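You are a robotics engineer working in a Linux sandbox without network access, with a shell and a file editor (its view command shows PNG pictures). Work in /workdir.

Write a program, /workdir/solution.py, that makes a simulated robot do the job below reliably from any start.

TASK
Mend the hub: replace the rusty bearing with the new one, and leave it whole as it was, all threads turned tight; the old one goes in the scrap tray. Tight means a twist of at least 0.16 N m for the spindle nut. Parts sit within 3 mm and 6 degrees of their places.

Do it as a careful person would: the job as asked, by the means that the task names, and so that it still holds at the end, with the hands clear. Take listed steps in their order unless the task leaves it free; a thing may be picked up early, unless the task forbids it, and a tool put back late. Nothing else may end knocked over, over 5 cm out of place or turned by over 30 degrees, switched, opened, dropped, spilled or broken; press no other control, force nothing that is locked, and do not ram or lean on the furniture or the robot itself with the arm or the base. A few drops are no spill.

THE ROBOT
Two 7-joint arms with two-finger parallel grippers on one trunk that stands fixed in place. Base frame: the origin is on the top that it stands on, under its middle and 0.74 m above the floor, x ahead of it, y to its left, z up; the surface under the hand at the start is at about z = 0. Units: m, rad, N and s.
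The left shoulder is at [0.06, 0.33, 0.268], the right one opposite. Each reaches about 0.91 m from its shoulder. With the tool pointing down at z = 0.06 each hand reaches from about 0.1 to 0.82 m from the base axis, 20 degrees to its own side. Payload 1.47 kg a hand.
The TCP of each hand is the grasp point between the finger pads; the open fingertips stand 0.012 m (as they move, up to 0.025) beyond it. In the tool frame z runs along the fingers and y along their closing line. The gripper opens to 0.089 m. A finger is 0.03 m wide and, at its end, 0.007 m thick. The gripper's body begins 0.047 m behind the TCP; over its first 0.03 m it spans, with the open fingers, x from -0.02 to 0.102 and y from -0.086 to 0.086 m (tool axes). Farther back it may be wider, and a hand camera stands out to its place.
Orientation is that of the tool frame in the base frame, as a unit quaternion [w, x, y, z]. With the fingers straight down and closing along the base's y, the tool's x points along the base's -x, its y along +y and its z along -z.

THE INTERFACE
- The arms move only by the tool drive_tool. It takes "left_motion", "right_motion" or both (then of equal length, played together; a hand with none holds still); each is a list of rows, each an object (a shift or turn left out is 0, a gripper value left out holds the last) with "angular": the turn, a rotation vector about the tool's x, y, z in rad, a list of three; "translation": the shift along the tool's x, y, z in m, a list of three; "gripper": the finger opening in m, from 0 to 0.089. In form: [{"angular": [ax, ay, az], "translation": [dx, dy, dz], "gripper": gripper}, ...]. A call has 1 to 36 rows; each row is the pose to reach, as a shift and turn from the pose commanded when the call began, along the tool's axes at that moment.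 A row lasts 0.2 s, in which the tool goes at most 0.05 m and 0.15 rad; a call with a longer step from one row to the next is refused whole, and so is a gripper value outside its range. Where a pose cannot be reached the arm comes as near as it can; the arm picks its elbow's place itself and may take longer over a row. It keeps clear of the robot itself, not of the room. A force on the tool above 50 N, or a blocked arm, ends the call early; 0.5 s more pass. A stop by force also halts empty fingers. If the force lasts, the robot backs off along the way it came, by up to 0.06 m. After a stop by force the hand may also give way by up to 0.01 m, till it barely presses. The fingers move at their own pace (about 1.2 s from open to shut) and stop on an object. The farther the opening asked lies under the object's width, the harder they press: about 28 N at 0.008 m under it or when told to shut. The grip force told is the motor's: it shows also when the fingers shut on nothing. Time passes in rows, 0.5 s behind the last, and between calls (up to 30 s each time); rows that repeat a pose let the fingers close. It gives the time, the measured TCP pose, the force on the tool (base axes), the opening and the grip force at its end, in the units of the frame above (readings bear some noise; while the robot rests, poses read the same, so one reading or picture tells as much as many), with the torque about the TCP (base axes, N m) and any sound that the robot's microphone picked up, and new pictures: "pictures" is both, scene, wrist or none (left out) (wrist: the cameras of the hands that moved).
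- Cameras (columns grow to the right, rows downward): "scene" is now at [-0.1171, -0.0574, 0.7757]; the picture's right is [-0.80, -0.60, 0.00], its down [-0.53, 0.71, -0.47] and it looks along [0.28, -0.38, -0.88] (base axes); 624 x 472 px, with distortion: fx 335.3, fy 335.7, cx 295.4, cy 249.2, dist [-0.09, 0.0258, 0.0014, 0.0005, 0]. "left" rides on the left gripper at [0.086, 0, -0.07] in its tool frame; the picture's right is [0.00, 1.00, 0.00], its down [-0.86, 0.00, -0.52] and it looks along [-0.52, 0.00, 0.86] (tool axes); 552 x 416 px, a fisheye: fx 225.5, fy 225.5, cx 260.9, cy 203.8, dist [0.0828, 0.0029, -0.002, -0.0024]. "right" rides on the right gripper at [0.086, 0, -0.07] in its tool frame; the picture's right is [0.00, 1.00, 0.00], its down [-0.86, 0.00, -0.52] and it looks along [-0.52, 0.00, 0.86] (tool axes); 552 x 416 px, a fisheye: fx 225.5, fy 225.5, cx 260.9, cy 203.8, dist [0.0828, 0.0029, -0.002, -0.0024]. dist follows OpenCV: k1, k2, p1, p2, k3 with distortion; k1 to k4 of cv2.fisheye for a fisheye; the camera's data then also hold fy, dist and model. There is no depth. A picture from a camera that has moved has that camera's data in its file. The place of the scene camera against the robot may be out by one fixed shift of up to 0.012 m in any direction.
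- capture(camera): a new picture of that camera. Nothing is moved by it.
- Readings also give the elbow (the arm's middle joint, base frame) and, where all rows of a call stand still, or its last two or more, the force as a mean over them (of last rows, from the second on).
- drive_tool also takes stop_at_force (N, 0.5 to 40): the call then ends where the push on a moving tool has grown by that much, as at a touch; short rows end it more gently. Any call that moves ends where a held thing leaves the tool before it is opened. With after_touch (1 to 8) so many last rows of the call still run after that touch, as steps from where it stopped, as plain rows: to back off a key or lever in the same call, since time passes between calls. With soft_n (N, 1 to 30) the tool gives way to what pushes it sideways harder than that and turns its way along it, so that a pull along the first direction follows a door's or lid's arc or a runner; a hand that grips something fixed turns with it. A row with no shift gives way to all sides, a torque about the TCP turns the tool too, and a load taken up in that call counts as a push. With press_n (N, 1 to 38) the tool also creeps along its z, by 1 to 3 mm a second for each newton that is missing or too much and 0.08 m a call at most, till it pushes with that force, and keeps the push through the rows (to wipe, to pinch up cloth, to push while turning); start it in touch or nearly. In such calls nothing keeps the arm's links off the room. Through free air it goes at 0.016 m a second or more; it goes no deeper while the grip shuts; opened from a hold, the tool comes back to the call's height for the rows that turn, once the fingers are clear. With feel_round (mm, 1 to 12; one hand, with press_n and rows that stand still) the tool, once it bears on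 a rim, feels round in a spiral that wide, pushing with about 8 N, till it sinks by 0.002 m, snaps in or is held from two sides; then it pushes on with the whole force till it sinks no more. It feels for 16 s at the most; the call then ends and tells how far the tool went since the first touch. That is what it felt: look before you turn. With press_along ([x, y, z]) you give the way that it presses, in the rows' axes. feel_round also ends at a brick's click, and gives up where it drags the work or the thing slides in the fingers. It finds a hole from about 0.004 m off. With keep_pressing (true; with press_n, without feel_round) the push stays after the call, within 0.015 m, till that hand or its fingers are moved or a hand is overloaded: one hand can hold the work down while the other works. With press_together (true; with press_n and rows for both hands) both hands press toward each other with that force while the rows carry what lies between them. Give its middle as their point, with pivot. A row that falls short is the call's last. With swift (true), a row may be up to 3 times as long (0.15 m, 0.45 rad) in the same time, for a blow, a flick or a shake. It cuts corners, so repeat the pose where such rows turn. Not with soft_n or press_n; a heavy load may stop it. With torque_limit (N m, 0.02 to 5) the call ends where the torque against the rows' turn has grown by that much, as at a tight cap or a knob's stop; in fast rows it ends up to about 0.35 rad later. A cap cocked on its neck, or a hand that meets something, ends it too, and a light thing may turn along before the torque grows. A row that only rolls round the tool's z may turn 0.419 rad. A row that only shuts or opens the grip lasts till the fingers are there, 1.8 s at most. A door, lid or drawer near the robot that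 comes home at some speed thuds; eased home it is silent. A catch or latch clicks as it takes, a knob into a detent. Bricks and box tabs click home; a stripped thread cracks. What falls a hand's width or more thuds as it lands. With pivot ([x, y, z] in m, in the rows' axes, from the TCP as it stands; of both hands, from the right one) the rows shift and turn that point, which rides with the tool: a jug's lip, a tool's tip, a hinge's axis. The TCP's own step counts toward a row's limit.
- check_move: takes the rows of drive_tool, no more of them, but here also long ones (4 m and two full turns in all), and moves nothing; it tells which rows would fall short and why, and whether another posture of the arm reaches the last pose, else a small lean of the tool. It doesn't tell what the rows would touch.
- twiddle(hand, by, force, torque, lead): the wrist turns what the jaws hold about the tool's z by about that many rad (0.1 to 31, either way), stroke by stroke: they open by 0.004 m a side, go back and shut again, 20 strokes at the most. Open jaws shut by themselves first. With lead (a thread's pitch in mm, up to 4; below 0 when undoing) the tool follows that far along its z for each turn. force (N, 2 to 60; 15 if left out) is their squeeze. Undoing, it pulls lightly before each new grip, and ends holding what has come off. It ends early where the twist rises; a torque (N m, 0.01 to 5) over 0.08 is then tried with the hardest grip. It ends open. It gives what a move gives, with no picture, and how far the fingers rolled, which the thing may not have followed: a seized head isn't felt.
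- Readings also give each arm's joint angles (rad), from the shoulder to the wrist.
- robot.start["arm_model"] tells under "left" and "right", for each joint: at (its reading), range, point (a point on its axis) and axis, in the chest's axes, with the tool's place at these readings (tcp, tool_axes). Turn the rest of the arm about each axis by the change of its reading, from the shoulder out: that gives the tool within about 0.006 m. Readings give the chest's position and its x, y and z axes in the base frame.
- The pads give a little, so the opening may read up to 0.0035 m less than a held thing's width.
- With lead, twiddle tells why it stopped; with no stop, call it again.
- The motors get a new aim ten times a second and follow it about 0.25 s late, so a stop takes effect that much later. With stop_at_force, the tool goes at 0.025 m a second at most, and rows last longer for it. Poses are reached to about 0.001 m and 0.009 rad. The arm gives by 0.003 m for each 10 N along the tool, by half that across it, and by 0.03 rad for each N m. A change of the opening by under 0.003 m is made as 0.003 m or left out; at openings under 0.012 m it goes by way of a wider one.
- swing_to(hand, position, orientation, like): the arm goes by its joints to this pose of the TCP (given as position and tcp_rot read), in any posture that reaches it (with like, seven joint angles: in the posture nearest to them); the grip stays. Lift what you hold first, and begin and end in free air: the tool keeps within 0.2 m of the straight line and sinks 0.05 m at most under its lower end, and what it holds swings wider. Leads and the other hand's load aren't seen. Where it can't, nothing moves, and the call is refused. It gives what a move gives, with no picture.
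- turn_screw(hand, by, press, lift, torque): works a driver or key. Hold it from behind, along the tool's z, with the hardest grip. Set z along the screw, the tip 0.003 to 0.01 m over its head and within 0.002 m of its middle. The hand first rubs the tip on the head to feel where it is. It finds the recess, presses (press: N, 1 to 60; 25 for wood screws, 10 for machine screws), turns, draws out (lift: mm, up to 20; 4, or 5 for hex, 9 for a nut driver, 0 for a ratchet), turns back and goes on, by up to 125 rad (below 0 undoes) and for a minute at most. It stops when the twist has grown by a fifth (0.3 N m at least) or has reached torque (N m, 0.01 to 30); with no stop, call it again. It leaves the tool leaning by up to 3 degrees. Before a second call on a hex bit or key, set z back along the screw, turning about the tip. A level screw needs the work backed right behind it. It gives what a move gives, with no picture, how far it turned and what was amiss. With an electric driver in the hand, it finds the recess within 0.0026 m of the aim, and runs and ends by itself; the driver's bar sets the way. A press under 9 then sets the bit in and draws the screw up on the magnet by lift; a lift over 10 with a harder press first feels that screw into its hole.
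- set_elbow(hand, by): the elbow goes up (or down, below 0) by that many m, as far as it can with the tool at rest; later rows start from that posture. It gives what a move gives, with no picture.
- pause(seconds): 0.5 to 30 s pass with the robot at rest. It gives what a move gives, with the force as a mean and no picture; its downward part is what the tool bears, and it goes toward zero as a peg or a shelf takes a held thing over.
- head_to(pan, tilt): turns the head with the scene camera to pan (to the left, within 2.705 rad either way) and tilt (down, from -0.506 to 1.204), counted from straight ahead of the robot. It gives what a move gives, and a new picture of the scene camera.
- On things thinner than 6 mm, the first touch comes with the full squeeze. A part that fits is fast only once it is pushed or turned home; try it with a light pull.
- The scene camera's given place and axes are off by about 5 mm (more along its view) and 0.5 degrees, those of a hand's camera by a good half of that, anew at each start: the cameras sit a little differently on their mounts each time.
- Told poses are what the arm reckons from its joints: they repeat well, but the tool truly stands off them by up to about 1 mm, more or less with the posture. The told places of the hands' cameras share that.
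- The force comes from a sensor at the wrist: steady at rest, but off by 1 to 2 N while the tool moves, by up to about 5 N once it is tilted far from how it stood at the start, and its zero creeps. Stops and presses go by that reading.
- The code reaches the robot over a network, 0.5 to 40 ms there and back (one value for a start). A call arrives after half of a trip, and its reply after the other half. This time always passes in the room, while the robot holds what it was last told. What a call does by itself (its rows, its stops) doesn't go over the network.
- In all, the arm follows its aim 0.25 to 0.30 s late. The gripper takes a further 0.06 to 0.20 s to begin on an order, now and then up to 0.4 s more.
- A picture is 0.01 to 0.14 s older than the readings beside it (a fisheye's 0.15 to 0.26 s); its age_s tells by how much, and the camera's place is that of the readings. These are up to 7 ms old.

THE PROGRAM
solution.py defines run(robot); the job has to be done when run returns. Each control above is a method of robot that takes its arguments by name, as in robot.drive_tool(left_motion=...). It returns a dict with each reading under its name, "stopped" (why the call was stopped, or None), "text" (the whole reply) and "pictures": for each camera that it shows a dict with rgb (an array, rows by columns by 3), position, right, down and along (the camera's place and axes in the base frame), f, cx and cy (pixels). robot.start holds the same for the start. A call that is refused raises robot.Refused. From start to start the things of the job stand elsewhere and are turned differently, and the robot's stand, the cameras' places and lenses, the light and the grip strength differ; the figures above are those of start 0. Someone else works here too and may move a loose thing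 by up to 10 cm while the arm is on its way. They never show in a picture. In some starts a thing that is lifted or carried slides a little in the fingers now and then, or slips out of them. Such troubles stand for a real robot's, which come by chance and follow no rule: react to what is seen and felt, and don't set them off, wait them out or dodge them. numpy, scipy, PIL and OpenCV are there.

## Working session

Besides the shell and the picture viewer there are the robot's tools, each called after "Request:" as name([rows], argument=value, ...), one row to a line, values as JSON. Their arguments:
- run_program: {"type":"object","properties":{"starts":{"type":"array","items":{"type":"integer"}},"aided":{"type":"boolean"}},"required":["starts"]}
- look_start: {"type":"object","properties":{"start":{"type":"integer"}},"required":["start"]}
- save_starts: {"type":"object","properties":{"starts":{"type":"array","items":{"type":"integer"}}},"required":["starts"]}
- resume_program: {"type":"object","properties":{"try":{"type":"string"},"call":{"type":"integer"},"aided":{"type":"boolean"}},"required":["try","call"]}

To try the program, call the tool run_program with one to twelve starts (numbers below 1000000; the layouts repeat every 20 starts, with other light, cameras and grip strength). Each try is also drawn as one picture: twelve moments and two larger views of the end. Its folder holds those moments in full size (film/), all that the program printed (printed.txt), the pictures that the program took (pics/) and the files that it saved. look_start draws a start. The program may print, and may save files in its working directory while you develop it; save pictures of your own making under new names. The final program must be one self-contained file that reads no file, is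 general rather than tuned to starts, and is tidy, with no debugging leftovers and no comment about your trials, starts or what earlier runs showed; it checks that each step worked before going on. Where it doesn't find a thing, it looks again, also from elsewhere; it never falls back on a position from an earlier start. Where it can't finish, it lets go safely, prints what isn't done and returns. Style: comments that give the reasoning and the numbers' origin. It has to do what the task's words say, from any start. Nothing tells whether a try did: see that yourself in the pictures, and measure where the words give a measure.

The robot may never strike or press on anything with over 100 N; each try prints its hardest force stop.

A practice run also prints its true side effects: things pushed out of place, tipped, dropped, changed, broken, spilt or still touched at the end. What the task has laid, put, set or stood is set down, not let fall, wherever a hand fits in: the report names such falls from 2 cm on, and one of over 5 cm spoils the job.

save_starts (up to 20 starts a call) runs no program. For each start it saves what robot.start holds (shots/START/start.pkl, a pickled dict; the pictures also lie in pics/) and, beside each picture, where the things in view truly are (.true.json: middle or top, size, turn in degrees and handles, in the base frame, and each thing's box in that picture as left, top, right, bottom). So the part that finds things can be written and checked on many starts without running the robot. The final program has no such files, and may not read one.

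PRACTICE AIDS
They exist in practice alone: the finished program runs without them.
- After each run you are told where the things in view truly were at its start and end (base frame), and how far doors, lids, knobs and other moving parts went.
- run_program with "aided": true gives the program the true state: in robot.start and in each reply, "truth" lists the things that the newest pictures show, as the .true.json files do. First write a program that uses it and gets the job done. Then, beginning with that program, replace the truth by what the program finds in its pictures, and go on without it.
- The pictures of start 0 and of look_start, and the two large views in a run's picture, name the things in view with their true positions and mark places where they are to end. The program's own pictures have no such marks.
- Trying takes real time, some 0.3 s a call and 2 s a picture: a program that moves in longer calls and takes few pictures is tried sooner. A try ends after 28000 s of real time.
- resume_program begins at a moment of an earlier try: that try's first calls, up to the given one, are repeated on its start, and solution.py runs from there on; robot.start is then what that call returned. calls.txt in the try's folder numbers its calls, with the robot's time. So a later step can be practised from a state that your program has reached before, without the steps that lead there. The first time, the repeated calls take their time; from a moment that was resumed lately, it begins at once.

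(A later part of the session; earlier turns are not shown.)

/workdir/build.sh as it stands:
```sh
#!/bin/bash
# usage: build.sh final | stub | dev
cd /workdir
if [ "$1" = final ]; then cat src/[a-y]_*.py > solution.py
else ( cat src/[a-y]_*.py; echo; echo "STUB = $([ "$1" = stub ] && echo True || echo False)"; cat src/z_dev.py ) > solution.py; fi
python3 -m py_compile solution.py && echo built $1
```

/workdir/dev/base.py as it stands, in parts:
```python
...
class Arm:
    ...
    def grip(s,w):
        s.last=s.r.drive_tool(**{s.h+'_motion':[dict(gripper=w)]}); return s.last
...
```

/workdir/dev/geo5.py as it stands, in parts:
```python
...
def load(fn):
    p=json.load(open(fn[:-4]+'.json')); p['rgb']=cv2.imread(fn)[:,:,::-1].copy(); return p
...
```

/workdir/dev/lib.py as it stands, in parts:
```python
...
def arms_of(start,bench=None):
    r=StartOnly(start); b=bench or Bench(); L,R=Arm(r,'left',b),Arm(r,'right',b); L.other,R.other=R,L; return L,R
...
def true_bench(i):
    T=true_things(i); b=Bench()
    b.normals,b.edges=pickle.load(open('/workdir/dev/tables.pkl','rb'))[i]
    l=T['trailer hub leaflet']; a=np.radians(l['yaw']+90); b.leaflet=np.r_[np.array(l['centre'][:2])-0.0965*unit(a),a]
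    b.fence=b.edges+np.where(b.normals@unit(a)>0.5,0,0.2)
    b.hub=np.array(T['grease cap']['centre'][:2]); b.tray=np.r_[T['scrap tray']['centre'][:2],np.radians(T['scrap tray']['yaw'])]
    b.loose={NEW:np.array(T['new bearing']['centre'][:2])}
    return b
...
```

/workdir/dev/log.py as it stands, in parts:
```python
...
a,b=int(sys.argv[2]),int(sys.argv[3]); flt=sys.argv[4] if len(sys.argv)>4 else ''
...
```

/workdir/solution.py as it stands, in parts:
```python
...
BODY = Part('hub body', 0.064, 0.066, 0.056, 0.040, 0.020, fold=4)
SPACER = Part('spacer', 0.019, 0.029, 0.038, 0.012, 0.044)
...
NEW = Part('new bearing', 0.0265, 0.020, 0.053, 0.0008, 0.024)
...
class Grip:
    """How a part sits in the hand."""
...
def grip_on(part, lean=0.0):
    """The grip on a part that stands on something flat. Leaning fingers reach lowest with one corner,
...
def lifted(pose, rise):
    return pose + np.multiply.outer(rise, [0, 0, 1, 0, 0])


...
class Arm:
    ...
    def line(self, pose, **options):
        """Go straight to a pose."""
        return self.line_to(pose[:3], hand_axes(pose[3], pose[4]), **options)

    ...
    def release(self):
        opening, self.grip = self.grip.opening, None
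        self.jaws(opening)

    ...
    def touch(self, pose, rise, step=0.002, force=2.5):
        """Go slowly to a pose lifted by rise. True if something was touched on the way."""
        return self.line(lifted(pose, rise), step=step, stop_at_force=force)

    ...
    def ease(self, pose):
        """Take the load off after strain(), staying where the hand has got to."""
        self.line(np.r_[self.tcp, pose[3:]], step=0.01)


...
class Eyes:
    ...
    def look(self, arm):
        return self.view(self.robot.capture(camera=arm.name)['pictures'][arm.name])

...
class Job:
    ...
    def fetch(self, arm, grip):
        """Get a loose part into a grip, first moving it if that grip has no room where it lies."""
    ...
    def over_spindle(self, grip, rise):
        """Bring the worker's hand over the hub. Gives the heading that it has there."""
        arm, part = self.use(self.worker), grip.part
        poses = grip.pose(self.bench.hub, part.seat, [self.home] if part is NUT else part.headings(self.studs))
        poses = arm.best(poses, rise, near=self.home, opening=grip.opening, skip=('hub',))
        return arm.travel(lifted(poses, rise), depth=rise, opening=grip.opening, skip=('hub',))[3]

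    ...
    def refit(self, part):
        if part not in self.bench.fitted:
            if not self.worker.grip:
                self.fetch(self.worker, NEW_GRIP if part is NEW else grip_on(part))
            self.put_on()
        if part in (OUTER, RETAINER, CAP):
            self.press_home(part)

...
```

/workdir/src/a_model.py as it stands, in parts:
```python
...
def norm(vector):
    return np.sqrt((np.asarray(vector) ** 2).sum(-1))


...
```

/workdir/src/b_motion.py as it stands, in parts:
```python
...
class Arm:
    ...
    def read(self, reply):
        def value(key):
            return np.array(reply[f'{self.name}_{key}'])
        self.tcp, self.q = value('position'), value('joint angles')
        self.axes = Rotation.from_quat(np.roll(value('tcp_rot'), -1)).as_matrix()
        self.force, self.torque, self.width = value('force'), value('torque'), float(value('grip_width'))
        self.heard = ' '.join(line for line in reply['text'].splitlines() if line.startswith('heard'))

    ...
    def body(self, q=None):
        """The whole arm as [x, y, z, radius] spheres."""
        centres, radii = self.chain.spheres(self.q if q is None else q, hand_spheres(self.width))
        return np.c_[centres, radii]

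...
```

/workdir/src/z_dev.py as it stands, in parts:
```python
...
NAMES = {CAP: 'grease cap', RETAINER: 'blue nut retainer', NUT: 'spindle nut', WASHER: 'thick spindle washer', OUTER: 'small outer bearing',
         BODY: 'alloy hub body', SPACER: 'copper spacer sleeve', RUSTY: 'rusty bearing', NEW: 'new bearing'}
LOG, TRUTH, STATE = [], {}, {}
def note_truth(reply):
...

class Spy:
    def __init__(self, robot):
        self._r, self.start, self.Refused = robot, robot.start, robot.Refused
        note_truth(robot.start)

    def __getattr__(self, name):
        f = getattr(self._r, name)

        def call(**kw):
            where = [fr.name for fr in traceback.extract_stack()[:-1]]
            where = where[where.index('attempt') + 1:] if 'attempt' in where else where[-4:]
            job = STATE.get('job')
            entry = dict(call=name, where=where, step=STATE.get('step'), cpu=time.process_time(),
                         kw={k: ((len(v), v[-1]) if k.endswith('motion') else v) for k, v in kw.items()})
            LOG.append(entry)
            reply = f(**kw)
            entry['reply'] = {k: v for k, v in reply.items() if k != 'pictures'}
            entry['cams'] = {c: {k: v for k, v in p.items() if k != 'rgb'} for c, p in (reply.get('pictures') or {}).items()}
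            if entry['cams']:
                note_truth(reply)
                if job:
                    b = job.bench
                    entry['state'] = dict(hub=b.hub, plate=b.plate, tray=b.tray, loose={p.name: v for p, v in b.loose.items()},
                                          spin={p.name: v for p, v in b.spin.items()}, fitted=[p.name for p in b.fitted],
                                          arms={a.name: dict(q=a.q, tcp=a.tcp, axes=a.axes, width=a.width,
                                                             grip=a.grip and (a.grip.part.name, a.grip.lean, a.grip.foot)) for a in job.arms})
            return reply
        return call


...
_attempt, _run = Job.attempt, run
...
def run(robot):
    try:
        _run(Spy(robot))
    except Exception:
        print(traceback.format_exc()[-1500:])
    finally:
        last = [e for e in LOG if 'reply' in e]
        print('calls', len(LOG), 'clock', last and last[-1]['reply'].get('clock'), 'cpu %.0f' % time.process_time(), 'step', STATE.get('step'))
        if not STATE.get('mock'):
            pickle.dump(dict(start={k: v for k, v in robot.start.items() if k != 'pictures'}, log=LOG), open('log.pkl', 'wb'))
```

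View /workdir/runs/022_start7/film.png

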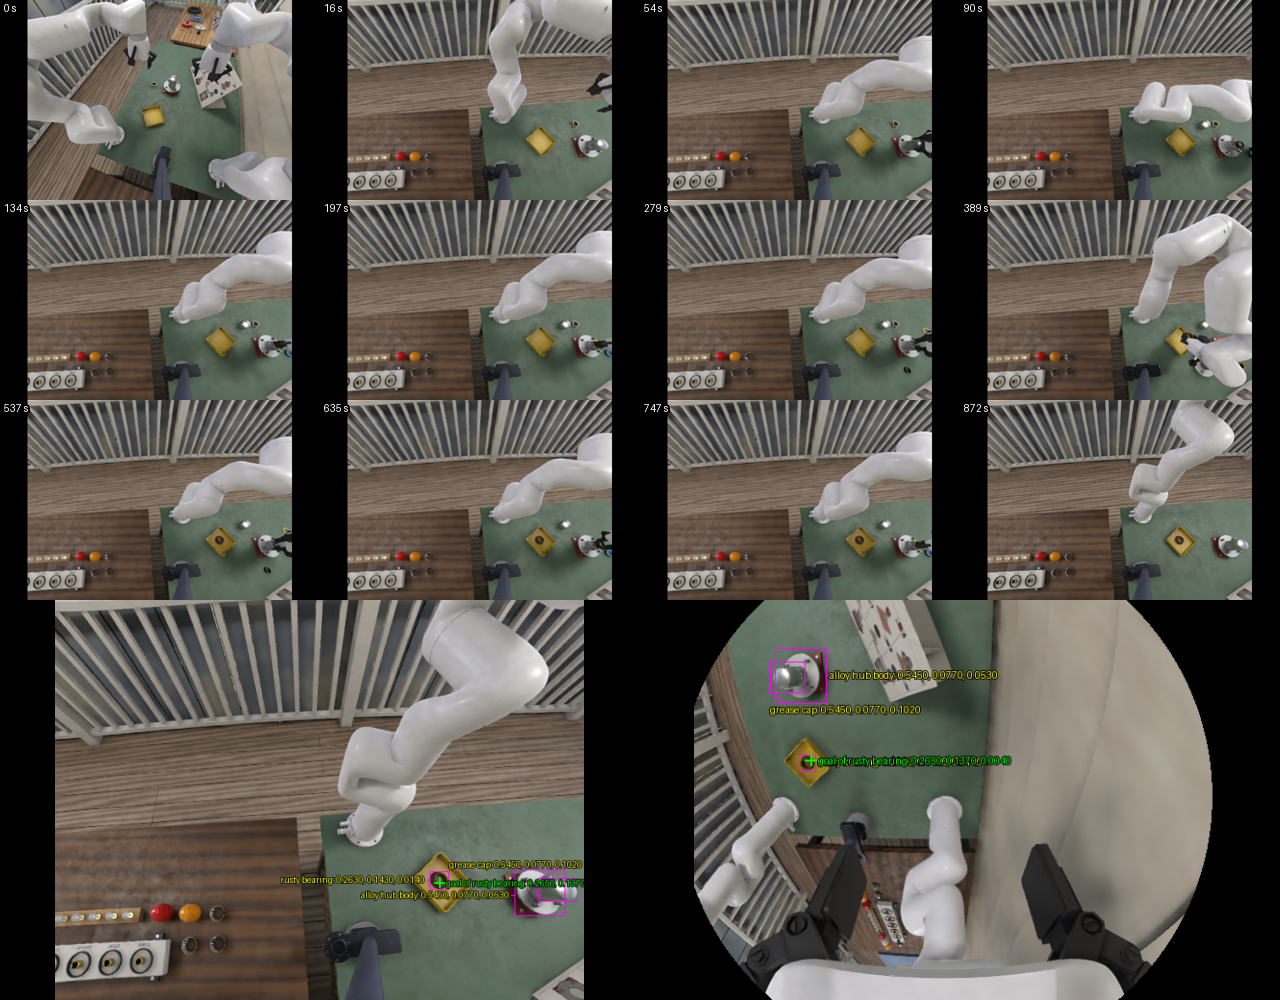

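```bash
cd /workdir; python3 dev/log.py 022_start17 214 250; cat > dev/p3.py <<'EOF'
exec(open('/workdir/dev/lib.py').read())
for d,i in (('022_start0',209),('022_start4',14)):
    D=pickle.load(open(f'/workdir/runs/{d}/log.pkl','rb')); L,R=arms_of(D['start']); r=D['log'][i-1]['reply']
    L.read(r); R.read(r); a,b=L.body(),R.body()
    g=norm(a[:,None,:3]-b[:,:3])-a[:,None,3]-b[:,3]; k=np.unravel_index(g.argmin(),g.shape)
    lk=np.r_[L.chain.link_of,np.full(40,7)]
    print(d,'gap %.3f'%g.min(),'links',lk[k[0]],lk[k[1]],a[k[0]].round(3),b[k[1]].round(3),L.q,R.q)
EOF
python3 dev/p3.py
```

```text
214 fetch>pick>travel r [130.7 -25.2 112.1] h-15 l39 F [-0.8 -0.2 -0.1] Tz -0.03 w62.7   
215 fetch>pick>locate capture
216 fetch>pick>settle r [132.6 -25.3 52.9] h-15 l39 F [-1.1 0.1 0.4] Tz 0.00 w62.7   
217 fetch>pick>settle r [133.3 -24.6 53.1] h-15 l39 F [-1.0 0.1 0.3] Tz 0.00 w62.7   
218 fetch>pick>settle r [133.1 -24.5 53.1] h-15 l39 F [-1.2 0.0 0.3] Tz -0.03 w62.7   
219 fetch>pick>touch r [132.8 -24.6 32.7] h-15 l39 F [-1.1 -0.1 0.4] Tz -0.03 w62.7   
220 fetch>pick>touch r [133.1 -24.7 25.4] h-15 l39 F [-1.1 -0.2 0.6] Tz -0.05 w62.7 STOP  
221 fetch>pick r [133.1 -24.8 27.6] h-15 l39 F [-1.3 0.0 0.3] Tz -0.03 w62.7   
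222 fetch>pick>close r [133.1 -25.0 27.6] h-15 l39 F [-1.0 -0.4 0.0] Tz -0.04 w52.8   
223 fetch>pick r [133.3 -25.5 47.5] h-15 l39 F [-1.1 -0.2 -1.2] Tz -0.05 w52.8   
224 put_on>over_spindle>travel r [174.7 94.7 153.3] h-0 l39 F [-1.1 -0.1 -0.8] Tz -0.02 w52.8   
225 put_on>check_grip capture
226 put_on>settle r [175.3 93.9 148.9] h-0 l39 F [-1.2 0.0 -1.0] Tz 0.01 w52.8   
227 put_on>settle r [174.7 95.4 148.0] h0 l39 F [-1.2 0.0 -1.0] Tz 0.01 w52.8   
228 put_on>settle r [175.9 95.2 148.8] h-0 l39 F [-1.0 -0.3 -1.1] Tz -0.03 w52.8   
229 put_on>slide_on>touch r [174.9 95.0 77.3] h-0 l39 F [-1.2 0.0 -1.0] Tz 0.00 w52.8   
230 put_on>slide_on>touch r [175.2 94.9 65.5] h-0 l39 F [-0.4 0.6 -4.4] Tz -0.02 w52.8 STOP  
231 put_on>slide_on>strain r [174.8 95.1 65.9] h0 l39 F [-1.6 -0.4 0.2] Tz 0.04 w52.8   
232 put_on>slide_on>strain r [175.0 95.4 65.2] h0 l39 F [-1.7 -0.9 3.4] Tz 0.00 w52.8   
233 put_on>slide_on>strain r [175.2 95.0 62.8] h0 l39 F [0.5 0.0 2.5] Tz 0.00 w52.8   
234 put_on>slide_on>strain r [175.1 95.1 62.7] h0 l39 F [-0.3 -2.6 7.9] Tz 0.04 w52.8   
235 put_on>slide_on>ease r [175.1 95.1 62.7] h0 l39 F [0.0 -0.3 -4.8] Tz -0.07 w52.8   
236 put_on>ease r [175.1 95.1 62.7] h0 l39 F [0.5 -2.2 -5.8] Tz 0.01 w52.8   
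237 put_on>draw_off>touch r [175.0 95.7 63.3] h0 l39 F [-1.0 -0.4 -1.1] Tz -0.03 w52.8 STOP  
238 put_on>draw_off>strain r [175.1 95.2 63.3] h0 l39 F [0.0 1.0 -5.6] Tz 0.03 w52.8   
239 put_on>draw_off>strain r [175.0 95.1 63.7] h0 l39 F [-1.6 -2.3 -8.1] Tz 0.00 w52.8   
240 put_on>draw_off>strain r [176.3 96.5 68.5] h0 l39 F [-1.7 -0.5 0.1] Tz -0.01 w52.8   
241 put_on>draw_off>touch r [175.6 95.0 147.8] h0 l39 F [-1.2 -0.2 -1.0] Tz -0.02 w52.8   
242 put_on>check_grip capture
243 put_on>settle r [175.5 94.9 147.5] h0 l39 F [-1.1 -0.2 -1.1] Tz -0.01 w52.8   
244 put_on>settle r [175.4 95.0 148.3] h0 l39 F [-1.1 -0.2 -1.2] Tz -0.01 w52.8   
245 put_on>settle r [175.0 94.8 148.4] h-0 l38 F [-1.4 -0.2 -0.8] Tz -0.01 w52.8   
246 put_on>slide_on>touch r [174.6 94.8 77.0] h-0 l38 F [-1.0 -0.3 -0.8] Tz -0.03 w52.8   
247 put_on>slide_on>touch r [174.8 94.6 55.5] h-0 l39 F [-1.2 -0.2 0.1] Tz 0.07 w52.8 STOP  
248 put_on>slide_on>strain r [175.0 94.6 55.5] h-0 l39 F [-1.9 -4.6 4.8] Tz -0.06 w52.8   
249 put_on>slide_on>strain r [175.0 94.6 55.5] h-0 l39 F [-0.9 -1.5 7.3] Tz 0.00 w52.8   
250 put_on>slide_on>ease r [175.0 94.6 55.5] h-0 l39 F [-1.3 -0.1 0.2] Tz 0.05 w52.8   
022_start0 gap 0.022 links 7 0 [ 0.12  -0.266  0.157  0.018] [ 0.06  -0.33   0.155  0.048] [1.36  0.478 0.    1.7   0.243 1.119 0.867] [-2.426e+00 -2.000e-03  3.280e-01  9.530e-01 -2.000e-03  2.190e+00
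  0.000e+00]
022_start4 gap 0.025 links 1 7 [0.06  0.33  0.268 0.048] [0.13  0.273 0.249 0.02 ] [-2.382e+00 -2.000e-03  2.790e-01  9.530e-01  3.000e-03  2.190e+00
  3.000e-03] [ 1.105  0.286  0.281  1.861 -0.094  1.004 -0.648]
```

```bash
cd /workdir; python3 dev/log.py 022_start17 251 300 | cut -c1-130; python3 dev/log.py 022_start7
```

```text
251 put_on>ease r [175.0 94.6 55.5] h-0 l39 F [-0.9 -0.2 0.7] Tz 0.10 w52.8   
252 put_on>draw_off>touch r [175.0 94.6 55.5] h-0 l39 F [-0.7 -1.2 -1.4] Tz -0.07 w52.8 STOP  
253 put_on>draw_off>strain r [175.0 94.6 55.5] h-0 l39 F [-2.4 -2.2 -5.1] Tz -0.17 w52.8   
254 put_on>draw_off>strain r [175.0 94.6 55.5] h-0 l39 F [-2.2 -3.1 -10.4] Tz -0.13 w52.8   
255 put_on>draw_off>strain r [175.0 94.6 55.6] h0 l39 F [-3.0 -2.4 -13.1] Tz -0.12 w52.8   
256 put_on>draw_off>strain r [175.4 95.6 63.3] h0 l39 F [-4.6 -7.2 -3.0] Tz 0.02 w52.8   
257 put_on>draw_off>touch r [176.0 96.7 68.7] h0 l39 F [-2.9 -1.8 2.3] Tz -0.03 w52.8 STOP  
258 put_on>draw_off>strain r [175.9 94.3 68.9] h-0 l39 F [-1.1 0.0 -1.2] Tz 0.00 w52.8   
259 put_on>draw_off>strain r [175.8 94.5 71.0] h-0 l39 F [-1.3 -0.2 -0.8] Tz -0.02 w52.8   
260 put_on>draw_off>strain r [175.6 94.6 72.5] h-0 l39 F [-1.3 0.1 -0.9] Tz 0.00 w52.8   
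261 put_on>draw_off>touch r [176.1 94.4 146.8] h-0 l39 F [-1.4 -0.1 -0.8] Tz -0.02 w52.8   
262 put_on>check_grip capture
263 put_on>settle r [177.2 94.4 146.5] h-0 l39 F [-1.4 -0.3 -0.8] Tz -0.03 w52.8   
264 put_on>settle r [176.1 95.7 148.9] h-0 l39 F [-1.4 -0.1 -1.0] Tz 0.00 w52.8   
265 put_on>settle r [176.6 94.6 147.8] h-0 l39 F [-1.4 -0.3 -1.0] Tz -0.03 w52.8   
266 put_on>slide_on>touch r [176.6 94.5 76.4] h-0 l39 F [-1.3 -0.3 -0.5] Tz -0.03 w52.8   
267 put_on>slide_on>touch r [175.7 94.6 63.5] h0 l39 F [-3.5 0.4 -2.0] Tz -0.02 w52.8 STOP  
268 put_on>slide_on>strain r [175.8 94.9 62.6] h0 l39 F [-5.1 -0.1 0.3] Tz -0.01 w52.8   
269 put_on>slide_on>strain r [175.9 94.9 60.7] h-0 l39 F [-4.0 -0.6 0.1] Tz -0.02 w52.8   
270 put_on>slide_on>touch r [175.6 94.8 58.8] h-0 l39 F [-3.6 0.2 -1.7] Tz -0.03 w52.8 STOP  
271 put_on>slide_on>strain r [175.8 95.1 57.8] h0 l39 F [-5.2 -0.2 0.2] Tz -0.01 w52.8   
272 put_on>slide_on>strain r [175.9 94.8 56.5] h0 l39 F [-5.3 0.1 0.2] Tz 0.01 w52.8   
273 put_on>slide_on>touch r [175.9 94.9 55.6] h-0 l39 F [-3.5 0.6 -1.6] Tz -0.02 w52.8 STOP  
274 put_on>slide_on>strain r [175.7 95.5 54.3] h0 l39 F [-5.2 -1.2 0.2] Tz 0.04 w52.8   
275 put_on>slide_on>strain r [175.7 95.5 54.3] h0 l39 F [-4.5 -1.3 2.9] Tz 0.03 w52.8   
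276 put_on>slide_on>strain r [175.8 94.8 52.0] h0 l39 F [-4.1 0.7 0.7] Tz 0.02 w52.8   
277 put_on>slide_on>strain r [175.8 94.9 52.0] h0 l39 F [-3.4 -2.3 5.0] Tz 0.02 w52.8   
278 put_on>slide_on>strain r [175.8 94.8 51.9] h0 l39 F [-4.1 -2.2 9.2] Tz 0.01 w52.8   
279 put_on>slide_on>ease r [175.8 94.9 52.2] h0 l39 F [-3.8 0.6 -1.3] Tz -0.01 w52.8   
280 put_on>release r [177.3 95.2 52.3] h0 l39 F [-1.4 -0.1 0.5] Tz -0.01 w63.1   
281 put_on r [178.6 95.3 149.0] h0 l39 F [-1.3 -0.1 0.0] Tz -0.01 w63.1   
282 fetch>pick>travel r [268.8 40.9 110.3] h-0 l-0 F [-1.0 -0.5 0.0] Tz 0.00 w52.4   
283 fetch>pick>locate capture
284 fetch>pick>settle r [268.3 40.8 60.1] h-0 l-0 F [-0.6 -0.5 0.0] Tz 0.00 w52.4   
285 fetch>pick>settle r [267.1 42.2 60.1] h-0 l-0 F [-0.7 -0.5 0.0] Tz 0.00 w52.4   
286 fetch>pick>settle r [267.1 40.0 59.0] h-0 l0 F [-0.7 -0.2 0.3] Tz 0.00 w52.4   
287 fetch>pick>touch r [267.4 40.3 41.4] h-0 l0 F [-0.5 -0.6 0.1] Tz 0.01 w52.4   
288 fetch>pick r [267.4 40.2 35.8] h-0 l0 F [-0.4 -0.4 0.0] Tz 0.00 w52.4   
289 fetch>pick>close r [267.5 40.3 35.9] h-0 l0 F [-0.2 -0.2 -0.1] Tz 0.00 w37.6   
290 fetch>pick r [266.8 40.4 55.8] h-0 l0 F [-0.9 -0.5 -1.8] Tz -0.01 w37.6   
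291 put_on>over_spindle>travel r [172.1 93.0 161.1] h75 l-0 F [-0.7 -0.2 -1.5] Tz -0.01 w37.6   
292 put_on>check_grip capture
293 put_on>settle r [172.3 93.3 156.7] h75 l-0 F [-0.8 -0.6 -1.6] Tz -0.01 w37.6   
294 put_on>settle r [172.3 95.7 157.5] h75 l-0 F [-0.7 -0.5 -1.3] Tz -0.01 w37.6   
295 put_on>settle r [172.3 94.3 157.0] h75 l-0 F [-0.9 -0.4 -1.4] Tz -0.01 w37.6   
296 put_on>slide_on>touch r [172.1 94.6 85.6] h75 l-0 F [-0.4 0.5 -1.6] Tz 0.00 w37.6   
297 put_on>slide_on>touch r [172.3 95.1 80.0] h75 l-0 F [-1.3 -0.2 0.2] Tz 0.00 w37.6 STOP  
298 put_on>release r [172.3 94.3 80.1] h75 l-0 F [-0.7 -0.1 0.0] Tz 0.00 w51.9   
299 put_on r [171.5 93.8 157.4] h75 l-0 F [-0.9 -0.2 -0.2] Tz 0.00 w51.9   
300 fetch>pick>travel r [252.3 279.6 104.7] h90 l0 F [-1.1 -0.3 -0.1] Tz 0.01 w70.0   
1:prepare, 24:strip grease cap, 41:strip nut retainer, 59:strip spindle nut, 124:strip washer, 138:strip outer bearing, 160:strip hub body, 174:strip spacer, 188:scrap, 214:refit new bearing, 234:refit spacer, 250:refit hub body, 267:refit outer bearing, 307:refit washer, 324:refit spindle nut, 415:refit nut retainer, 449:refit grease cap, 477:<lambda>
```

```bash
cd /workdir; python3 dev/log.py 022_start17 305 345 | cut -c1-110; python3 dev/log.py 022_start7 226 234 | cut -c1-110;  python3 dev/log.py 022_start7 258 266 | cut -c1-110
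```

```text
305 fetch>pick>touch r [251.8 280.6 66.5] h90 l-0 F [-0.9 -0.2 0.1] Tz 0.00 w70.0   
306 fetch>pick r [251.9 281.0 62.0] h90 l-0 F [-1.2 -0.5 0.2] Tz 0.00 w70.0   
307 fetch>pick>close r [252.1 281.0 62.1] h90 l-0 F [-0.1 0.0 0.1] Tz -0.03 w56.1   
308 fetch>pick r [252.4 280.7 82.7] h90 l-0 F [-0.8 -0.8 -5.7] Tz 0.00 w56.1   
309 put_on>over_spindle>travel r [171.2 94.4 185.8] h90 l-0 F [-1.1 -0.4 -6.5] Tz 0.00 w56.1   
310 put_on>check_grip capture
311 put_on>settle r [171.1 94.3 182.0] h90 l-0 F [-1.2 -0.5 -6.1] Tz 0.00 w56.1   
312 put_on>settle r [172.3 95.0 182.1] h90 l-0 F [-1.0 -0.4 -6.2] Tz -0.01 w56.1   
313 put_on>slide_on>touch r [172.1 95.7 110.7] h90 l-0 F [-1.1 -0.4 -6.3] Tz 0.01 w56.1   
314 put_on>slide_on>touch r [172.3 95.4 90.0] h90 l-0 F [-0.6 0.5 -5.9] Tz 0.01 w56.1 STOP  
315 put_on>slide_on>strain r [172.7 95.5 89.7] h90 l-0 F [-0.1 -1.0 -1.4] Tz -0.03 w56.1   
316 put_on>slide_on>strain r [171.8 94.6 88.2] h90 l-0 F [0.9 1.7 -0.4] Tz 0.02 w56.1   
317 put_on>slide_on>strain r [171.7 94.5 87.6] h90 l-0 F [-0.3 0.1 3.3] Tz -0.02 w56.1   
318 put_on>slide_on>ease r [171.5 94.0 87.6] h90 l0 F [0.1 0.5 -4.0] Tz 0.01 w56.1   
319 put_on>ease r [171.6 94.1 87.4] h90 l-0 F [-0.2 0.6 -5.9] Tz 0.01 w56.1   
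320 put_on>draw_off>touch r [171.4 95.4 93.9] h90 l0 F [-0.8 -1.1 -8.8] Tz 0.00 w56.1   
321 put_on>draw_off>touch r [172.1 94.7 182.7] h90 l-0 F [-0.8 -0.7 -9.0] Tz 0.00 w56.1   
322 put_on>check_grip capture
323 put_on>settle r [172.1 94.7 182.5] h90 l-0 F [-0.8 -0.6 -8.8] Tz 0.00 w56.1   
324 put_on>settle r [172.1 95.6 182.5] h90 l0 F [-1.4 -0.5 -8.9] Tz 0.00 w56.1   
325 put_on>settle r [172.1 94.3 182.7] h90 l0 F [-1.1 -0.6 -9.1] Tz 0.00 w56.1   
326 put_on>slide_on>touch r [171.9 94.8 111.1] h90 l-0 F [-1.0 -0.4 -8.9] Tz 0.00 w56.1   
327 put_on>slide_on>touch r [171.8 94.9 103.7] h90 l-0 F [-1.1 -0.2 -8.7] Tz -0.01 w56.1 STOP  
328 put_on>slide_on>strain r [172.4 95.1 101.4] h90 l0 F [-0.9 -0.7 -8.9] Tz 0.00 w56.1   
329 put_on>slide_on>touch r [172.2 95.0 88.0] h90 l0 F [-1.0 -0.4 -8.7] Tz 0.00 w56.1 STOP  
330 put_on>slide_on>strain r [172.1 95.3 87.9] h90 l0 F [-1.5 -0.4 -4.3] Tz 0.00 w56.1   
331 put_on>slide_on>strain r [172.2 94.5 87.6] h90 l-0 F [-1.5 1.6 2.6] Tz 0.00 w56.1   
332 put_on>slide_on>ease r [172.0 93.7 87.3] h90 l0 F [-0.6 1.8 -5.1] Tz 0.02 w56.1   
333 put_on>ease r [172.0 93.7 87.3] h90 l0 F [-0.3 1.7 -8.5] Tz 0.00 w56.1   
334 put_on>draw_off>touch r [171.6 94.9 93.3] h90 l0 F [-1.1 -2.5 -9.7] Tz -0.01 w56.1   
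335 put_on>draw_off>touch r [171.7 95.1 182.4] h90 l-0 F [-1.2 -0.2 -8.9] Tz -0.01 w56.1   
336 put_on>check_grip capture
337 put_on>settle r [173.2 95.5 182.4] h90 l-0 F [-1.0 -0.6 -8.9] Tz 0.00 w56.1   
338 put_on>settle r [173.2 94.3 182.5] h90 l0 F [-0.9 -0.4 -9.1] Tz 0.00 w56.1   
339 put_on>settle r [173.0 95.3 182.6] h90 l0 F [-0.9 -0.6 -8.9] Tz -0.01 w56.1   
340 put_on>slide_on>touch r [172.9 94.7 132.5] h90 l0 F [-1.8 -0.5 -8.7] Tz 0.00 w56.1 STOP  
341 put_on>slide_on>strain r [173.3 95.2 130.1] h90 l0 F [-2.9 -1.6 -8.8] Tz 0.01 w56.1   
342 put_on>slide_on>touch r [173.2 94.6 124.5] h90 l-0 F [-1.5 -0.4 -9.0] Tz 0.00 w56.1 STOP  
343 put_on>slide_on>strain r [173.1 95.3 121.2] h90 l0 F [-3.8 -2.4 -8.1] Tz 0.00 w56.1   
344 put_on>slide_on>touch r [173.1 95.2 114.9] h90 l0 F [-1.2 -0.5 -8.9] Tz 0.00 w56.1 STOP  
345 put_on>slide_on>strain r [173.2 95.2 112.6] h90 l-0 F [-3.3 -1.9 -8.5] Tz 0.00 w56.1   
226 put_on>check_grip capture
227 put_on>settle l [548.6 77.7 148.2] h-0 l39 F [0.5 0.2 -1.5] Tz 0.04 w51.9   
228 put_on>settle l [547.5 77.8 147.6] h-0 l39 F [0.2 0.3 -1.6] Tz 0.04 w51.9   
229 put_on>settle l [548.5 77.7 148.3] h-0 l39 F [0.2 0.2 -1.7] Tz 0.03 w51.9   
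230 put_on>slide_on>touch l [547.9 78.2 77.1] h-0 l39 F [0.3 0.1 -1.5] Tz 0.03 w51.9   
231 put_on>slide_on>touch l [548.7 77.4 51.1] h0 l39 F [0.7 0.0 0.0] Tz 0.01 w51.9 STOP  
232 put_on>release l [547.6 77.6 51.1] h0 l39 F [0.2 0.4 -0.2] Tz 0.06 w62.4   
233 put_on l [547.3 78.5 148.3] h0 l39 F [0.1 0.3 -0.4] Tz 0.04 w62.4   
234 fetch>pick>travel l [579.9 -36.0 109.4] h60 l0 F [0.2 0.1 -0.5] Tz 0.01 w51.7   
258 put_on>over_spindle>travel l [544.7 78.3 185.9] h0 l0 F [0.1 -0.2 -6.4] Tz 0.02 w56.0   
259 put_on>check_grip capture
260 put_on>settle l [544.8 78.3 182.7] h0 l0 F [0.2 -0.2 -6.4] Tz 0.00 w56.0   
261 put_on>settle l [544.8 78.2 182.6] h-0 l0 F [0.2 0.2 -6.5] Tz 0.01 w56.0   
262 put_on>settle l [545.3 77.5 181.7] h-0 l0 F [0.0 0.3 -6.4] Tz 0.02 w56.0   
263 put_on>slide_on>touch l [544.9 77.2 110.3] h-0 l0 F [0.3 0.1 -6.7] Tz 0.02 w56.0   
264 put_on>slide_on>touch l [545.3 77.1 82.0] h-0 l0 F [1.2 -0.9 -6.1] Tz 0.01 w56.0 STOP  
265 put_on>release l [545.3 77.0 82.0] h-0 l0 F [0.2 0.0 -0.3] Tz 0.02 w69.6   
266 put_on l [545.0 77.0 183.2] h-0 l-0 F [0.5 -0.1 -0.6] Tz 0.00 w69.6   
```

```bash
cd /workdir; python3 - <<'EOF'
s=open('src/z_dev.py').read()
a=s.index("            if entry['cams']:"); b=s.index("            return reply\n        return call")
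s=s[:a]+'''            if entry['cams']:
                note_truth(reply)
'''+s[b:]
s=s.replace('''            LOG.append(entry)
''','''            if job:
                entry['state'] = snapshot(job)      # as it is before this call
            LOG.append(entry)
''')
s=s.replace('''class Spy:''','''def plain(v):
    if isinstance(v, Part):
        return ('PART', v.name)
    if isinstance(v, Arm):
        return ('ARM', v.name)
    if isinstance(v, Grip):
        return ('GRIP', v.part.name, v.lean, tuple(map(float, v.foot)), v.opening)
    if isinstance(v, dict):
        return {plain(k): plain(x) for k, x in v.items()}
    if isinstance(v, (list, tuple, set)):
        return type(v)(plain(x) for x in v)
    return v


def unplain(v, job):
    parts = {p.name: p for p in NAMES}
    if isinstance(v, tuple) and v and isinstance(v[0], str):
        if v[0] == 'PART':
            return parts[v[1]]
        if v[0] == 'ARM':
            return job.arms[v[1] == 'right']
        if v[0] == 'GRIP':
            return Grip(parts[v[1]], *v[2:])
    if isinstance(v, dict):
        return {unplain(k, job): unplain(x, job) for k, x in v.items()}
    if isinstance(v, (list, tuple, set)):
        return type(v)(unplain(x, job) for x in v)
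    return v


def holders(job):
    return dict(job=job, bench=job.bench, left=job.arms[0], right=job.arms[1], eyes=job.eyes)


def snapshot(job):
    skip = ('robot', 'bench', 'arms', 'eyes', 'chain', 'other', 'sightings')
    return {n: {k: plain(v) for k, v in vars(o).items() if k not in skip} for n, o in holders(job).items()}


def restore(robot, state):
    job = STATE['job'] = Job(robot)
    for n, o in holders(job).items():
        for k, v in state.get(n, {}).items():
            setattr(o, k, unplain(v, job))
    return job


def show(arm, tag='', zero=None):
    f, t = (arm.force, arm.torque) if zero is None else (arm.force - zero[0], arm.torque - zero[1])
    print(tag, (arm.tcp * 1000).round(1), 'h%.1f l%.1f' % tuple(np.degrees(arm.pose[3:])), 'F', f.round(1), 'T', t.round(2), 'w%.1f' % (arm.width * 1000), arm.heard)


def tell(job, arm, *parts):
    job.eyes.look(arm)
    for p in parts:
        t = TRUTH.get(NAMES[p])
        print('   true', p.name, t and (t['centre'], t['foot_top_z'], t['yaw'], t['tilt'], 'stale' * (t['at'] != len(LOG))))


class Spy:''')
s=s.replace('''        _run(Spy(robot))
''','''        if 'experiment' in globals():
            spy = Spy(robot)
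            experiment(restore(spy, pickle.loads(SAVED)) if SAVED else Job(spy), spy)
        else:
            _run(Spy(robot))
''')
open('src/z_dev.py','w').write(s)
EOF
cat > dev/resume.py <<'EOF'
"""usage: resume.py run call experiment.py [stub]: builds solution.py to go on after that call"""
import sys,glob,pickle,subprocess
run,call,exp=sys.argv[1],int(sys.argv[2]),sys.argv[3]
subprocess.run(['/workdir/build.sh',sys.argv[4] if len(sys.argv)>4 else 'stub'])
state=None
if call:
    L=pickle.load(open(glob.glob(f'/workdir/runs/*{run}')[-1]+'/log.pkl','rb'))['log']
    first=int(sys.argv[5]) if len(sys.argv)>5 else 0     # calls before that run began
    state=L[call-first].get('state')
    if state is None or 'job' not in state:
        exec(open('/workdir/dev/lib.py').read())
        i=int(run.split('start')[1]); b=true_bench(i%20); old=[e['state'] for e in L[:call] if 'state' in e][-1]
        P=lambda n:('PART',n); w=[n for n,a in old['arms'].items() if a['grip']][0]
        state=dict(bench=dict(normals=b.normals,edges=b.edges,fence=b.fence,leaflet=b.leaflet,hub=old['hub'],plate=old['plate'],tray=old['tray'],
            loose={P(k):v for k,v in old['loose'].items()},spin={P(k):v for k,v in old['spin'].items()},fitted=[P(k) for k in old['fitted']]),
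            job=dict(worker=('ARM',w),active=('ARM',w),home=np.radians(75),sweep=2.094,studs=old['plate']))
        for n,a in old['arms'].items(): state[n]=dict(rests=a['q'][None],grip=a['grip'] and ('GRIP',*a['grip'],0.063))
open('/workdir/solution.py','a').write(f'\nSAVED = {pickle.dumps(state) if state else None!r}\n'+open(exp).read())
EOF
cat > dev/x1.py <<'EOF'
def experiment(job, robot):
    arm, bench = job.worker, job.bench
    pose = arm.grip.pose(bench.hub, NEW.seat, 0.0)
    arm.line(lifted(pose, 0.024), step=0.002, hold=2)
    zero = arm.force, arm.torque
    tell(job, arm, NEW)
    print('seat', pose)
    # small steps, no stop: see where and how it jams
    for rise in np.arange(0.022, -0.002, -0.001):
        arm.line(lifted(pose, rise), hold=1)
        if norm(arm.force - zero[0]) > 0.8 or rise < 0.002:
            show(arm, 'rise %.0f' % (rise * 1000), zero)
        if arm.force[2] - zero[0][2] > 4:
            break
    tell(job, arm, NEW)
    arm.ease(pose)
    arm.release(); show(arm, 'released', zero)
    tell(job, arm, NEW)
    bench.fitted.append(NEW)
    arm.line(lifted(pose, 0.097), step=0.015)
    job.refit(SPACER)
    tell(job, arm, NEW, SPACER)
    job.fetch(arm, grip_on(BODY))
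    heading = job.over_spindle(arm.grip, 0.105)
    pose = arm.grip.pose(bench.hub, BODY.seat, heading)
    arm.line(lifted(pose, 0.1), hold=1)
    arm.touch(pose, 0.012)
    arm.line(lifted(pose, 0.012), hold=2)
    show(arm, 'body over')
    tell(job, arm, NEW, SPACER, BODY)
EOF
python3 dev/resume.py 022_start17 229 dev/x1.py
```

```text
built stub
Traceback (most recent call last):
  File "/workdir/dev/resume.py", line 12, in <module>
    i=int(run.split('start')[1]); b=true_bench(i%20); old=[e['state'] for e in L[:call] if 'state' in e][-1]
          ^^^^^^^^^
AttributeError: 'function' object has no attribute 'split'
```

Request:
resume_program(try="022_start17", call=229, aided=true)

```text
start 17: the program ran to its end; ended at 461 s after 11 calls; force stops 0; side effects: none; picture: runs/023_start17/film.png
truly, at the start (base frame, m): new bearing middle [0.13, -0.024, 0.01], turned 119.0 degrees; alloy hub body middle [0.172, 0.095, 0.053], turned -90.0 degrees; grease cap middle [0.172, 0.095, 0.102], turned -90.0 degrees; scrap tray top [0.199, -0.19, 0.004], turned -54.0 degrees; trailer hub leaflet middle [0.514, 0.081, 0.133], turned -83.0 degrees; scrap tray middle [0.199, -0.19, 0.015], turned -54.0 degrees
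truly, at the end (base frame, m): new bearing middle [0.171, 0.094, 0.044], turned 136.0 degrees; copper spacer sleeve middle [0.267, 0.041, 0.015], turned -180.0 degrees; alloy hub body middle [0.252, 0.281, 0.033], turned -90.0 degrees; small outer bearing middle [0.163, 0.219, 0.011], turned -93.0 degrees; thick spindle washer middle [0.327, -0.094, 0.003], turned -89.0 degrees; spindle nut middle [0.282, 0.161, 0.007], turned 166.0 degrees; blue nut retainer middle [0.327, 0.009, 0.007], turned -90.0 degrees; grease cap middle [0.027, 0.161, 0.028], turned -136.0 degrees; rusty bearing middle [0.196, -0.195, 0.014], turned 54.0 degrees; scrap tray top [0.199, -0.19, 0.004], turned -54.0 degrees
Trying again: the right hand finds no clear way to [0.252 0.281 0.17 ].
Giving up: the right hand finds no clear way to [0.252 0.281 0.17 ]. Not done: find the hub, the new bearing and the tray; take off the grease cap; take off the nut retainer; take off the spindle nut; take off the washer; take off the outer bearing; take off the hub body; take off the spacer; put the rusty bearing in the tray; fit the new bearing; fit the spacer; fit the hub body; fit the outer bearing; fit the washer; fit the spindle nut; fit the nut retainer; fit the grease cap; take the hands away.
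calls 11 clock 460.7 cpu 4 step prepare
```

```bash
cd /workdir; sed -i 's/^run,call,exp=/RUN,call,exp=/; s/{run}/{RUN}/; s/int(run.split/int(RUN.split/' dev/resume.py; python3 dev/resume.py 022_start17 229 dev/x1.py && tail -c 300 solution.py
```

```text
built stub
h(arm, grip_on(BODY))
    heading = job.over_spindle(arm.grip, 0.105)
    pose = arm.grip.pose(bench.hub, BODY.seat, heading)
    arm.line(lifted(pose, 0.1), hold=1)
    arm.touch(pose, 0.012)
    arm.line(lifted(pose, 0.012), hold=2)
    show(arm, 'body over')
    tell(job, arm, NEW, SPACER, BODY)
```

Request:
resume_program(try="022_start17", call=229, aided=true)

```text
start 17: the program ran to its end; ended at 942 s after 435 calls; force stops 0; side effects: th spacer is still touched; picture: runs/024_start17/film.png
truly, at the start (base frame, m): new bearing middle [0.13, -0.024, 0.01], turned 119.0 degrees; alloy hub body middle [0.172, 0.095, 0.053], turned -90.0 degrees; grease cap middle [0.172, 0.095, 0.102], turned -90.0 degrees; scrap tray top [0.199, -0.19, 0.004], turned -54.0 degrees; trailer hub leaflet middle [0.514, 0.081, 0.133], turned -83.0 degrees; scrap tray middle [0.199, -0.19, 0.015], turned -54.0 degrees
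truly, at the end (base frame, m): new bearing middle [0.172, 0.095, 0.044], turned 134.0 degrees; copper spacer sleeve middle [0.174, 0.095, 0.136], turned -114.0 degrees; alloy hub body middle [0.252, 0.281, 0.033], turned -90.0 degrees; small outer bearing middle [0.163, 0.219, 0.011], turned -93.0 degrees; thick spindle washer middle [0.327, -0.094, 0.003], turned -89.0 degrees; spindle nut middle [0.282, 0.161, 0.007], turned 166.0 degrees; blue nut retainer middle [0.327, 0.009, 0.007], turned -90.0 degrees; grease cap middle [0.027, 0.161, 0.028], turned -136.0 degrees; scrap tray middle [0.199, -0.19, 0.015], turned -54.0 degrees; trailer hub leaflet middle [0.514, 0.081, 0.133], turned -83.0 degrees
   true new bearing ([0.173, 0.096, 0.058], [0.047, 0.068], 134.0, 1, '')
seat [0.17510956 0.095      0.05175966 0.         0.68      ]
rise 14 [174.9  95.   66.9] h0.2 l38.9 F [-0.5 -1.2  4. ] T [-0.05  0.01  0.02] w52.8 
rise 13 [175.3  95.4  64.8] h0.2 l38.9 F [ 0.4 -0.5  1.5] T [ 0.03 -0.04 -0.02] w52.8 
rise 12 [175.3  95.4  64.8] h0.2 l38.9 F [-0.1 -1.6  4.1] T [ 0.04 -0.01 -0.04] w52.8 
   true new bearing ([0.172, 0.095, 0.047], [0.037, 0.058], 134.0, 1, '')
released [175.4  95.7  64.8] h0.2 l38.9 F [ 0.2 -0.2  1.3] T [ 0.03  0.   -0.01] w63.1 
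   true new bearing ([0.172, 0.095, 0.047], [0.037, 0.058], 134.0, 1, '')
  in hand spacer [ 0.5  0.3 -0.6] tilt 3
  in hand spacer [-0.5 -0.3 -0.7] tilt 4
  in hand spacer [-0.7 -0.3 -1.7] tilt 0
Traceback (most recent call last):
  File "solution.py", line 1518, in run
    experiment(restore(spy, pickle.loads(SAVED)) if SAVED else Job(spy), spy)
    ~~~~~~~~~~^^^^^^^^^^^^^^^^^^^^^^^^^^^^^^^^^^^^^^^^^^^^^^^^^^^^^^^^^^^^^^^
  File "solution.py", line 1550, in experiment
    job.refit(SPACER)
    ~~~~~~~~~^^^^^^^^
  File "solution.py", line 1312, in refit
    self.put_on()
    ~~~~~~~~~~~^^
  File "solution.py", line 1224, in put_on
    raise Trouble(f'the {part.name} does not go onto the spindle')
<run_path>.Trouble: the spacer does not go onto the spindle

calls 435 clock 941.8 cpu 3 step None
```

```bash
cd /workdir; for s in "022_start7 138 160" "022_start17 138 164" "022_start7 188 214" "022_start17 192 214"; do echo $s; python3 dev/log.py $s draw_off,close | cut -d' ' -f1,4- | cut -c1-70; done; python3 dev/log.py 022_start7 267 307 slide_on,press_home | cut -c1-100
```

```text
022_start7 138 160
144 [545.3 77.3 111.5] h-30 l-0 F [-0.9 -0.9 0.4] Tz -0.03 w42.4   
145 [545.3 77.3 111.5] h-30 l-0 F [-0.1 -0.6 0.2] Tz -0.07 w42.4 STOP 
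146 [545.3 77.4 111.5] h-30 l-0 F [3.2 -3.6 -5.8] Tz 0.00 w42.4   
147 [545.4 77.3 111.6] h-30 l0 F [-2.2 -1.2 -9.6] Tz 0.02 w42.4   
148 [545.8 77.7 114.0] h-30 l-0 F [-3.4 0.1 -11.2] Tz -0.01 w42.4   
149 [546.0 77.6 116.2] h-30 l0 F [-2.7 -0.1 -12.4] Tz 0.00 w42.4   
150 [545.8 77.1 118.9] h-30 l0 F [-2.7 0.3 -12.4] Tz -0.01 w42.4   
151 [545.8 77.3 121.3] h-30 l0 F [-3.1 0.6 -12.3] Tz 0.00 w42.4   
152 [545.6 77.4 125.7] h-30 l-0 F [-2.2 1.3 -12.1] Tz 0.00 w42.4   
153 [547.4 76.5 135.0] h-30 l-0 F [-3.9 2.7 -2.1] Tz 0.00 w42.4   
154 [545.0 78.8 157.7] h-30 l0 F [0.0 0.1 -1.4] Tz 0.01 w42.4   
022_start17 138 164
144 [171.9 94.9 111.0] h75 l-0 F [0.6 -0.1 -0.1] Tz -0.08 w42.5   
145 [171.9 94.8 111.0] h75 l-0 F [0.3 -0.6 0.0] Tz -0.05 w42.5 STOP  
146 [171.9 94.9 111.0] h75 l-0 F [0.4 1.8 -5.6] Tz 0.05 w42.5   
147 [171.8 95.0 111.1] h75 l0 F [-2.1 -2.3 -7.9] Tz 0.03 w42.5   
148 [171.8 95.1 111.2] h75 l0 F [-2.8 -1.6 -14.7] Tz 0.06 w42.5   
149 [172.2 95.4 112.7] h75 l-0 F [-2.9 -3.3 -15.9] Tz 0.03 w42.5   
150 [172.2 95.6 115.0] h75 l-0 F [-0.4 -2.5 -17.7] Tz 0.03 w42.5   
151 [172.1 95.6 116.5] h75 l-0 F [-2.1 -2.1 -18.0] Tz 0.05 w42.5   
152 [172.1 95.8 118.3] h75 l-0 F [-0.4 -2.7 -17.7] Tz 0.02 w42.5   
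153 [172.3 95.8 120.0] h75 l-0 F [-1.5 -2.8 -18.2] Tz 0.02 w42.5   
154 [172.3 95.7 123.3] h75 l-0 F [0.3 -1.1 -17.2] Tz 0.00 w42.5   
155 [172.3 95.8 125.0] h75 l-0 F [-2.2 -0.8 -17.4] Tz 0.01 w42.5   
156 [172.4 95.7 129.2] h75 l-0 F [-1.2 -2.2 -14.3] Tz 0.01 w42.5   
157 [172.8 97.0 137.5] h75 l-1 F [-1.9 -4.8 -2.6] Tz 0.02 w42.5   
158 [172.4 95.1 157.7] h74 l0 F [-0.6 0.3 -1.3] Tz 0.01 w42.5   
022_start7 188 214
194 [552.9 77.7 44.2] h0 l35 F [0.0 0.1 -0.5] Tz 0.16 w52.8   
195 [552.8 77.7 44.2] h0 l35 F [0.1 -0.4 -0.3] Tz -0.13 w52.8 STOP  
196 [552.9 77.7 44.2] h0 l36 F [4.0 -1.4 -4.7] Tz 0.26 w52.8   
197 [552.9 77.5 44.3] h-0 l35 F [0.2 1.6 -10.1] Tz 0.01 w52.8   
198 [552.9 77.5 44.3] h-0 l35 F [-1.0 2.8 -13.9] Tz 0.01 w52.8   
199 [552.9 77.5 44.4] h-0 l35 F [0.1 2.5 -19.8] Tz -0.01 w52.8   
200 [553.5 77.0 54.5] h-0 l36 F [-8.6 7.4 -4.9] Tz -0.02 w52.8   
201 [553.0 77.0 59.2] h-0 l35 F [1.0 -0.1 -1.7] Tz 0.01 w52.8   
202 [552.6 77.2 58.2] h-0 l35 F [0.7 -0.2 0.0] Tz 0.07 w52.8 STOP  
203 [552.5 77.9 59.7] h0 l36 F [1.4 -2.1 -0.9] Tz 0.05 w52.8   
204 [552.4 78.9 61.5] h0 l36 F [0.1 -0.1 -1.7] Tz 0.00 w52.8   
205 [552.2 77.9 140.2] h0 l36 F [0.3 0.2 -1.6] Tz 0.03 w52.8   
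022_start17 192 214
198 [176.0 88.1 43.9] h-61 l35 F [1.1 0.4 1.6] Tz 0.06 w52.4   
199 [176.0 88.1 43.9] h-61 l35 F [-0.1 -0.1 1.4] Tz 0.00 w52.4 STOP  
200 [175.8 88.1 44.1] h-60 l35 F [1.6 -0.2 -3.2] Tz -0.16 w52.4   
201 [175.8 88.2 44.1] h-60 l35 F [1.0 -1.7 -9.0] Tz -0.14 w52.4   
202 [175.6 88.6 45.0] h-60 l35 F [-0.7 -3.8 -12.7] Tz -0.08 w52.4   
203 [175.6 89.4 51.5] h-59 l36 F [-2.4 -7.7 -3.2] Tz -0.05 w52.4   
204 [175.7 89.0 54.8] h-59 l36 F [-1.0 -4.0 -2.5] Tz -0.08 w52.4   
205 [174.2 88.7 140.5] h-59 l36 F [-1.3 -0.4 -1.2] Tz -0.12 w52.4   
281 put_on>slide_on>touch l [545.5 77.7 131.4] h-30 l0 F [1.1 -0.6 -1.1] Tz 0.04 w42.0 STOP  
282 put_on>slide_on>strain l [545.0 77.5 131.2] h-30 l-0 F [0.9 -2.0 2.3] Tz 0.01 w42.0   
283 put_on>slide_on>strain l [545.1 77.5 130.3] h-30 l-0 F [2.8 -2.4 2.8] Tz 0.03 w42.0   
284 put_on>slide_on>strain l [545.0 77.3 129.7] h-30 l-0 F [1.2 -1.4 5.6] Tz 0.02 w42.0   
285 put_on>slide_on>strain l [544.9 77.7 128.2] h-30 l-0 F [0.1 -1.1 7.9] Tz 0.03 w42.0   
286 put_on>slide_on>strain l [544.9 77.6 126.2] h-30 l-0 F [1.6 -1.0 8.9] Tz 0.02 w42.0   
287 put_on>slide_on>strain l [545.1 77.5 125.6] h-30 l0 F [-0.1 -0.4 11.5] Tz 0.02 w42.0   
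288 put_on>slide_on>strain l [545.3 77.4 122.5] h-30 l-0 F [1.9 -1.0 10.7] Tz 0.03 w42.0   
289 put_on>slide_on>strain l [545.3 77.5 119.9] h-30 l0 F [0.1 -0.8 11.5] Tz 0.01 w42.0   
290 put_on>slide_on>strain l [545.4 77.5 117.3] h-30 l0 F [0.0 -0.5 11.5] Tz 0.02 w42.0   
291 put_on>slide_on>strain l [545.3 77.7 114.5] h-30 l0 F [0.1 -0.3 11.3] Tz 0.02 w42.0   
292 put_on>slide_on>strain l [545.5 77.5 112.2] h-30 l0 F [-0.6 -0.3 12.3] Tz 0.02 w42.0   
293 put_on>slide_on>strain l [545.5 77.3 111.6] h-30 l0 F [0.5 -0.5 13.9] Tz 0.02 w42.0   
294 put_on>slide_on>strain l [545.6 77.4 110.6] h-30 l-0 F [-1.3 0.8 17.1] Tz -0.02 w42.0   
295 put_on>slide_on>ease l [545.6 77.4 110.6] h-30 l-0 F [4.2 -2.6 -2.8] Tz 0.09 w42.0   
298 press_home l [543.9 78.6 159.2] h-30 l-0 F [0.3 -0.1 -0.6] Tz 0.02 w56.8   
299 press_home l [543.9 78.7 160.3] h-30 l-0 F [-0.1 -0.3 -0.5] Tz 0.01 w27.6   
300 press_home>settle l [544.3 78.7 144.9] h-30 l-0 F [0.2 -0.2 -0.4] Tz 0.02 w27.6   
301 press_home>settle l [544.9 77.5 143.7] h-30 l-0 F [0.1 0.1 -0.1] Tz 0.01 w27.6   
302 press_home>settle l [545.1 78.5 143.5] h-30 l0 F [0.0 0.0 -0.4] Tz 0.02 w27.6   
303 press_home>touch l [545.2 78.2 120.1] h-30 l0 F [-0.4 -0.1 0.6] Tz 0.03 w27.6 STOP  
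304 press_home>strain l [545.3 78.1 120.1] h-30 l-0 F [-0.9 0.4 3.1] Tz -0.01 w27.6   
305 press_home>ease l [545.2 78.2 120.2] h-30 l0 F [-0.2 -0.3 0.3] Tz 0.00 w27.6   
306 press_home l [544.1 77.9 159.1] h-30 l-0 F [0.0 -0.1 -0.1] Tz 0.02 w27.6   
```

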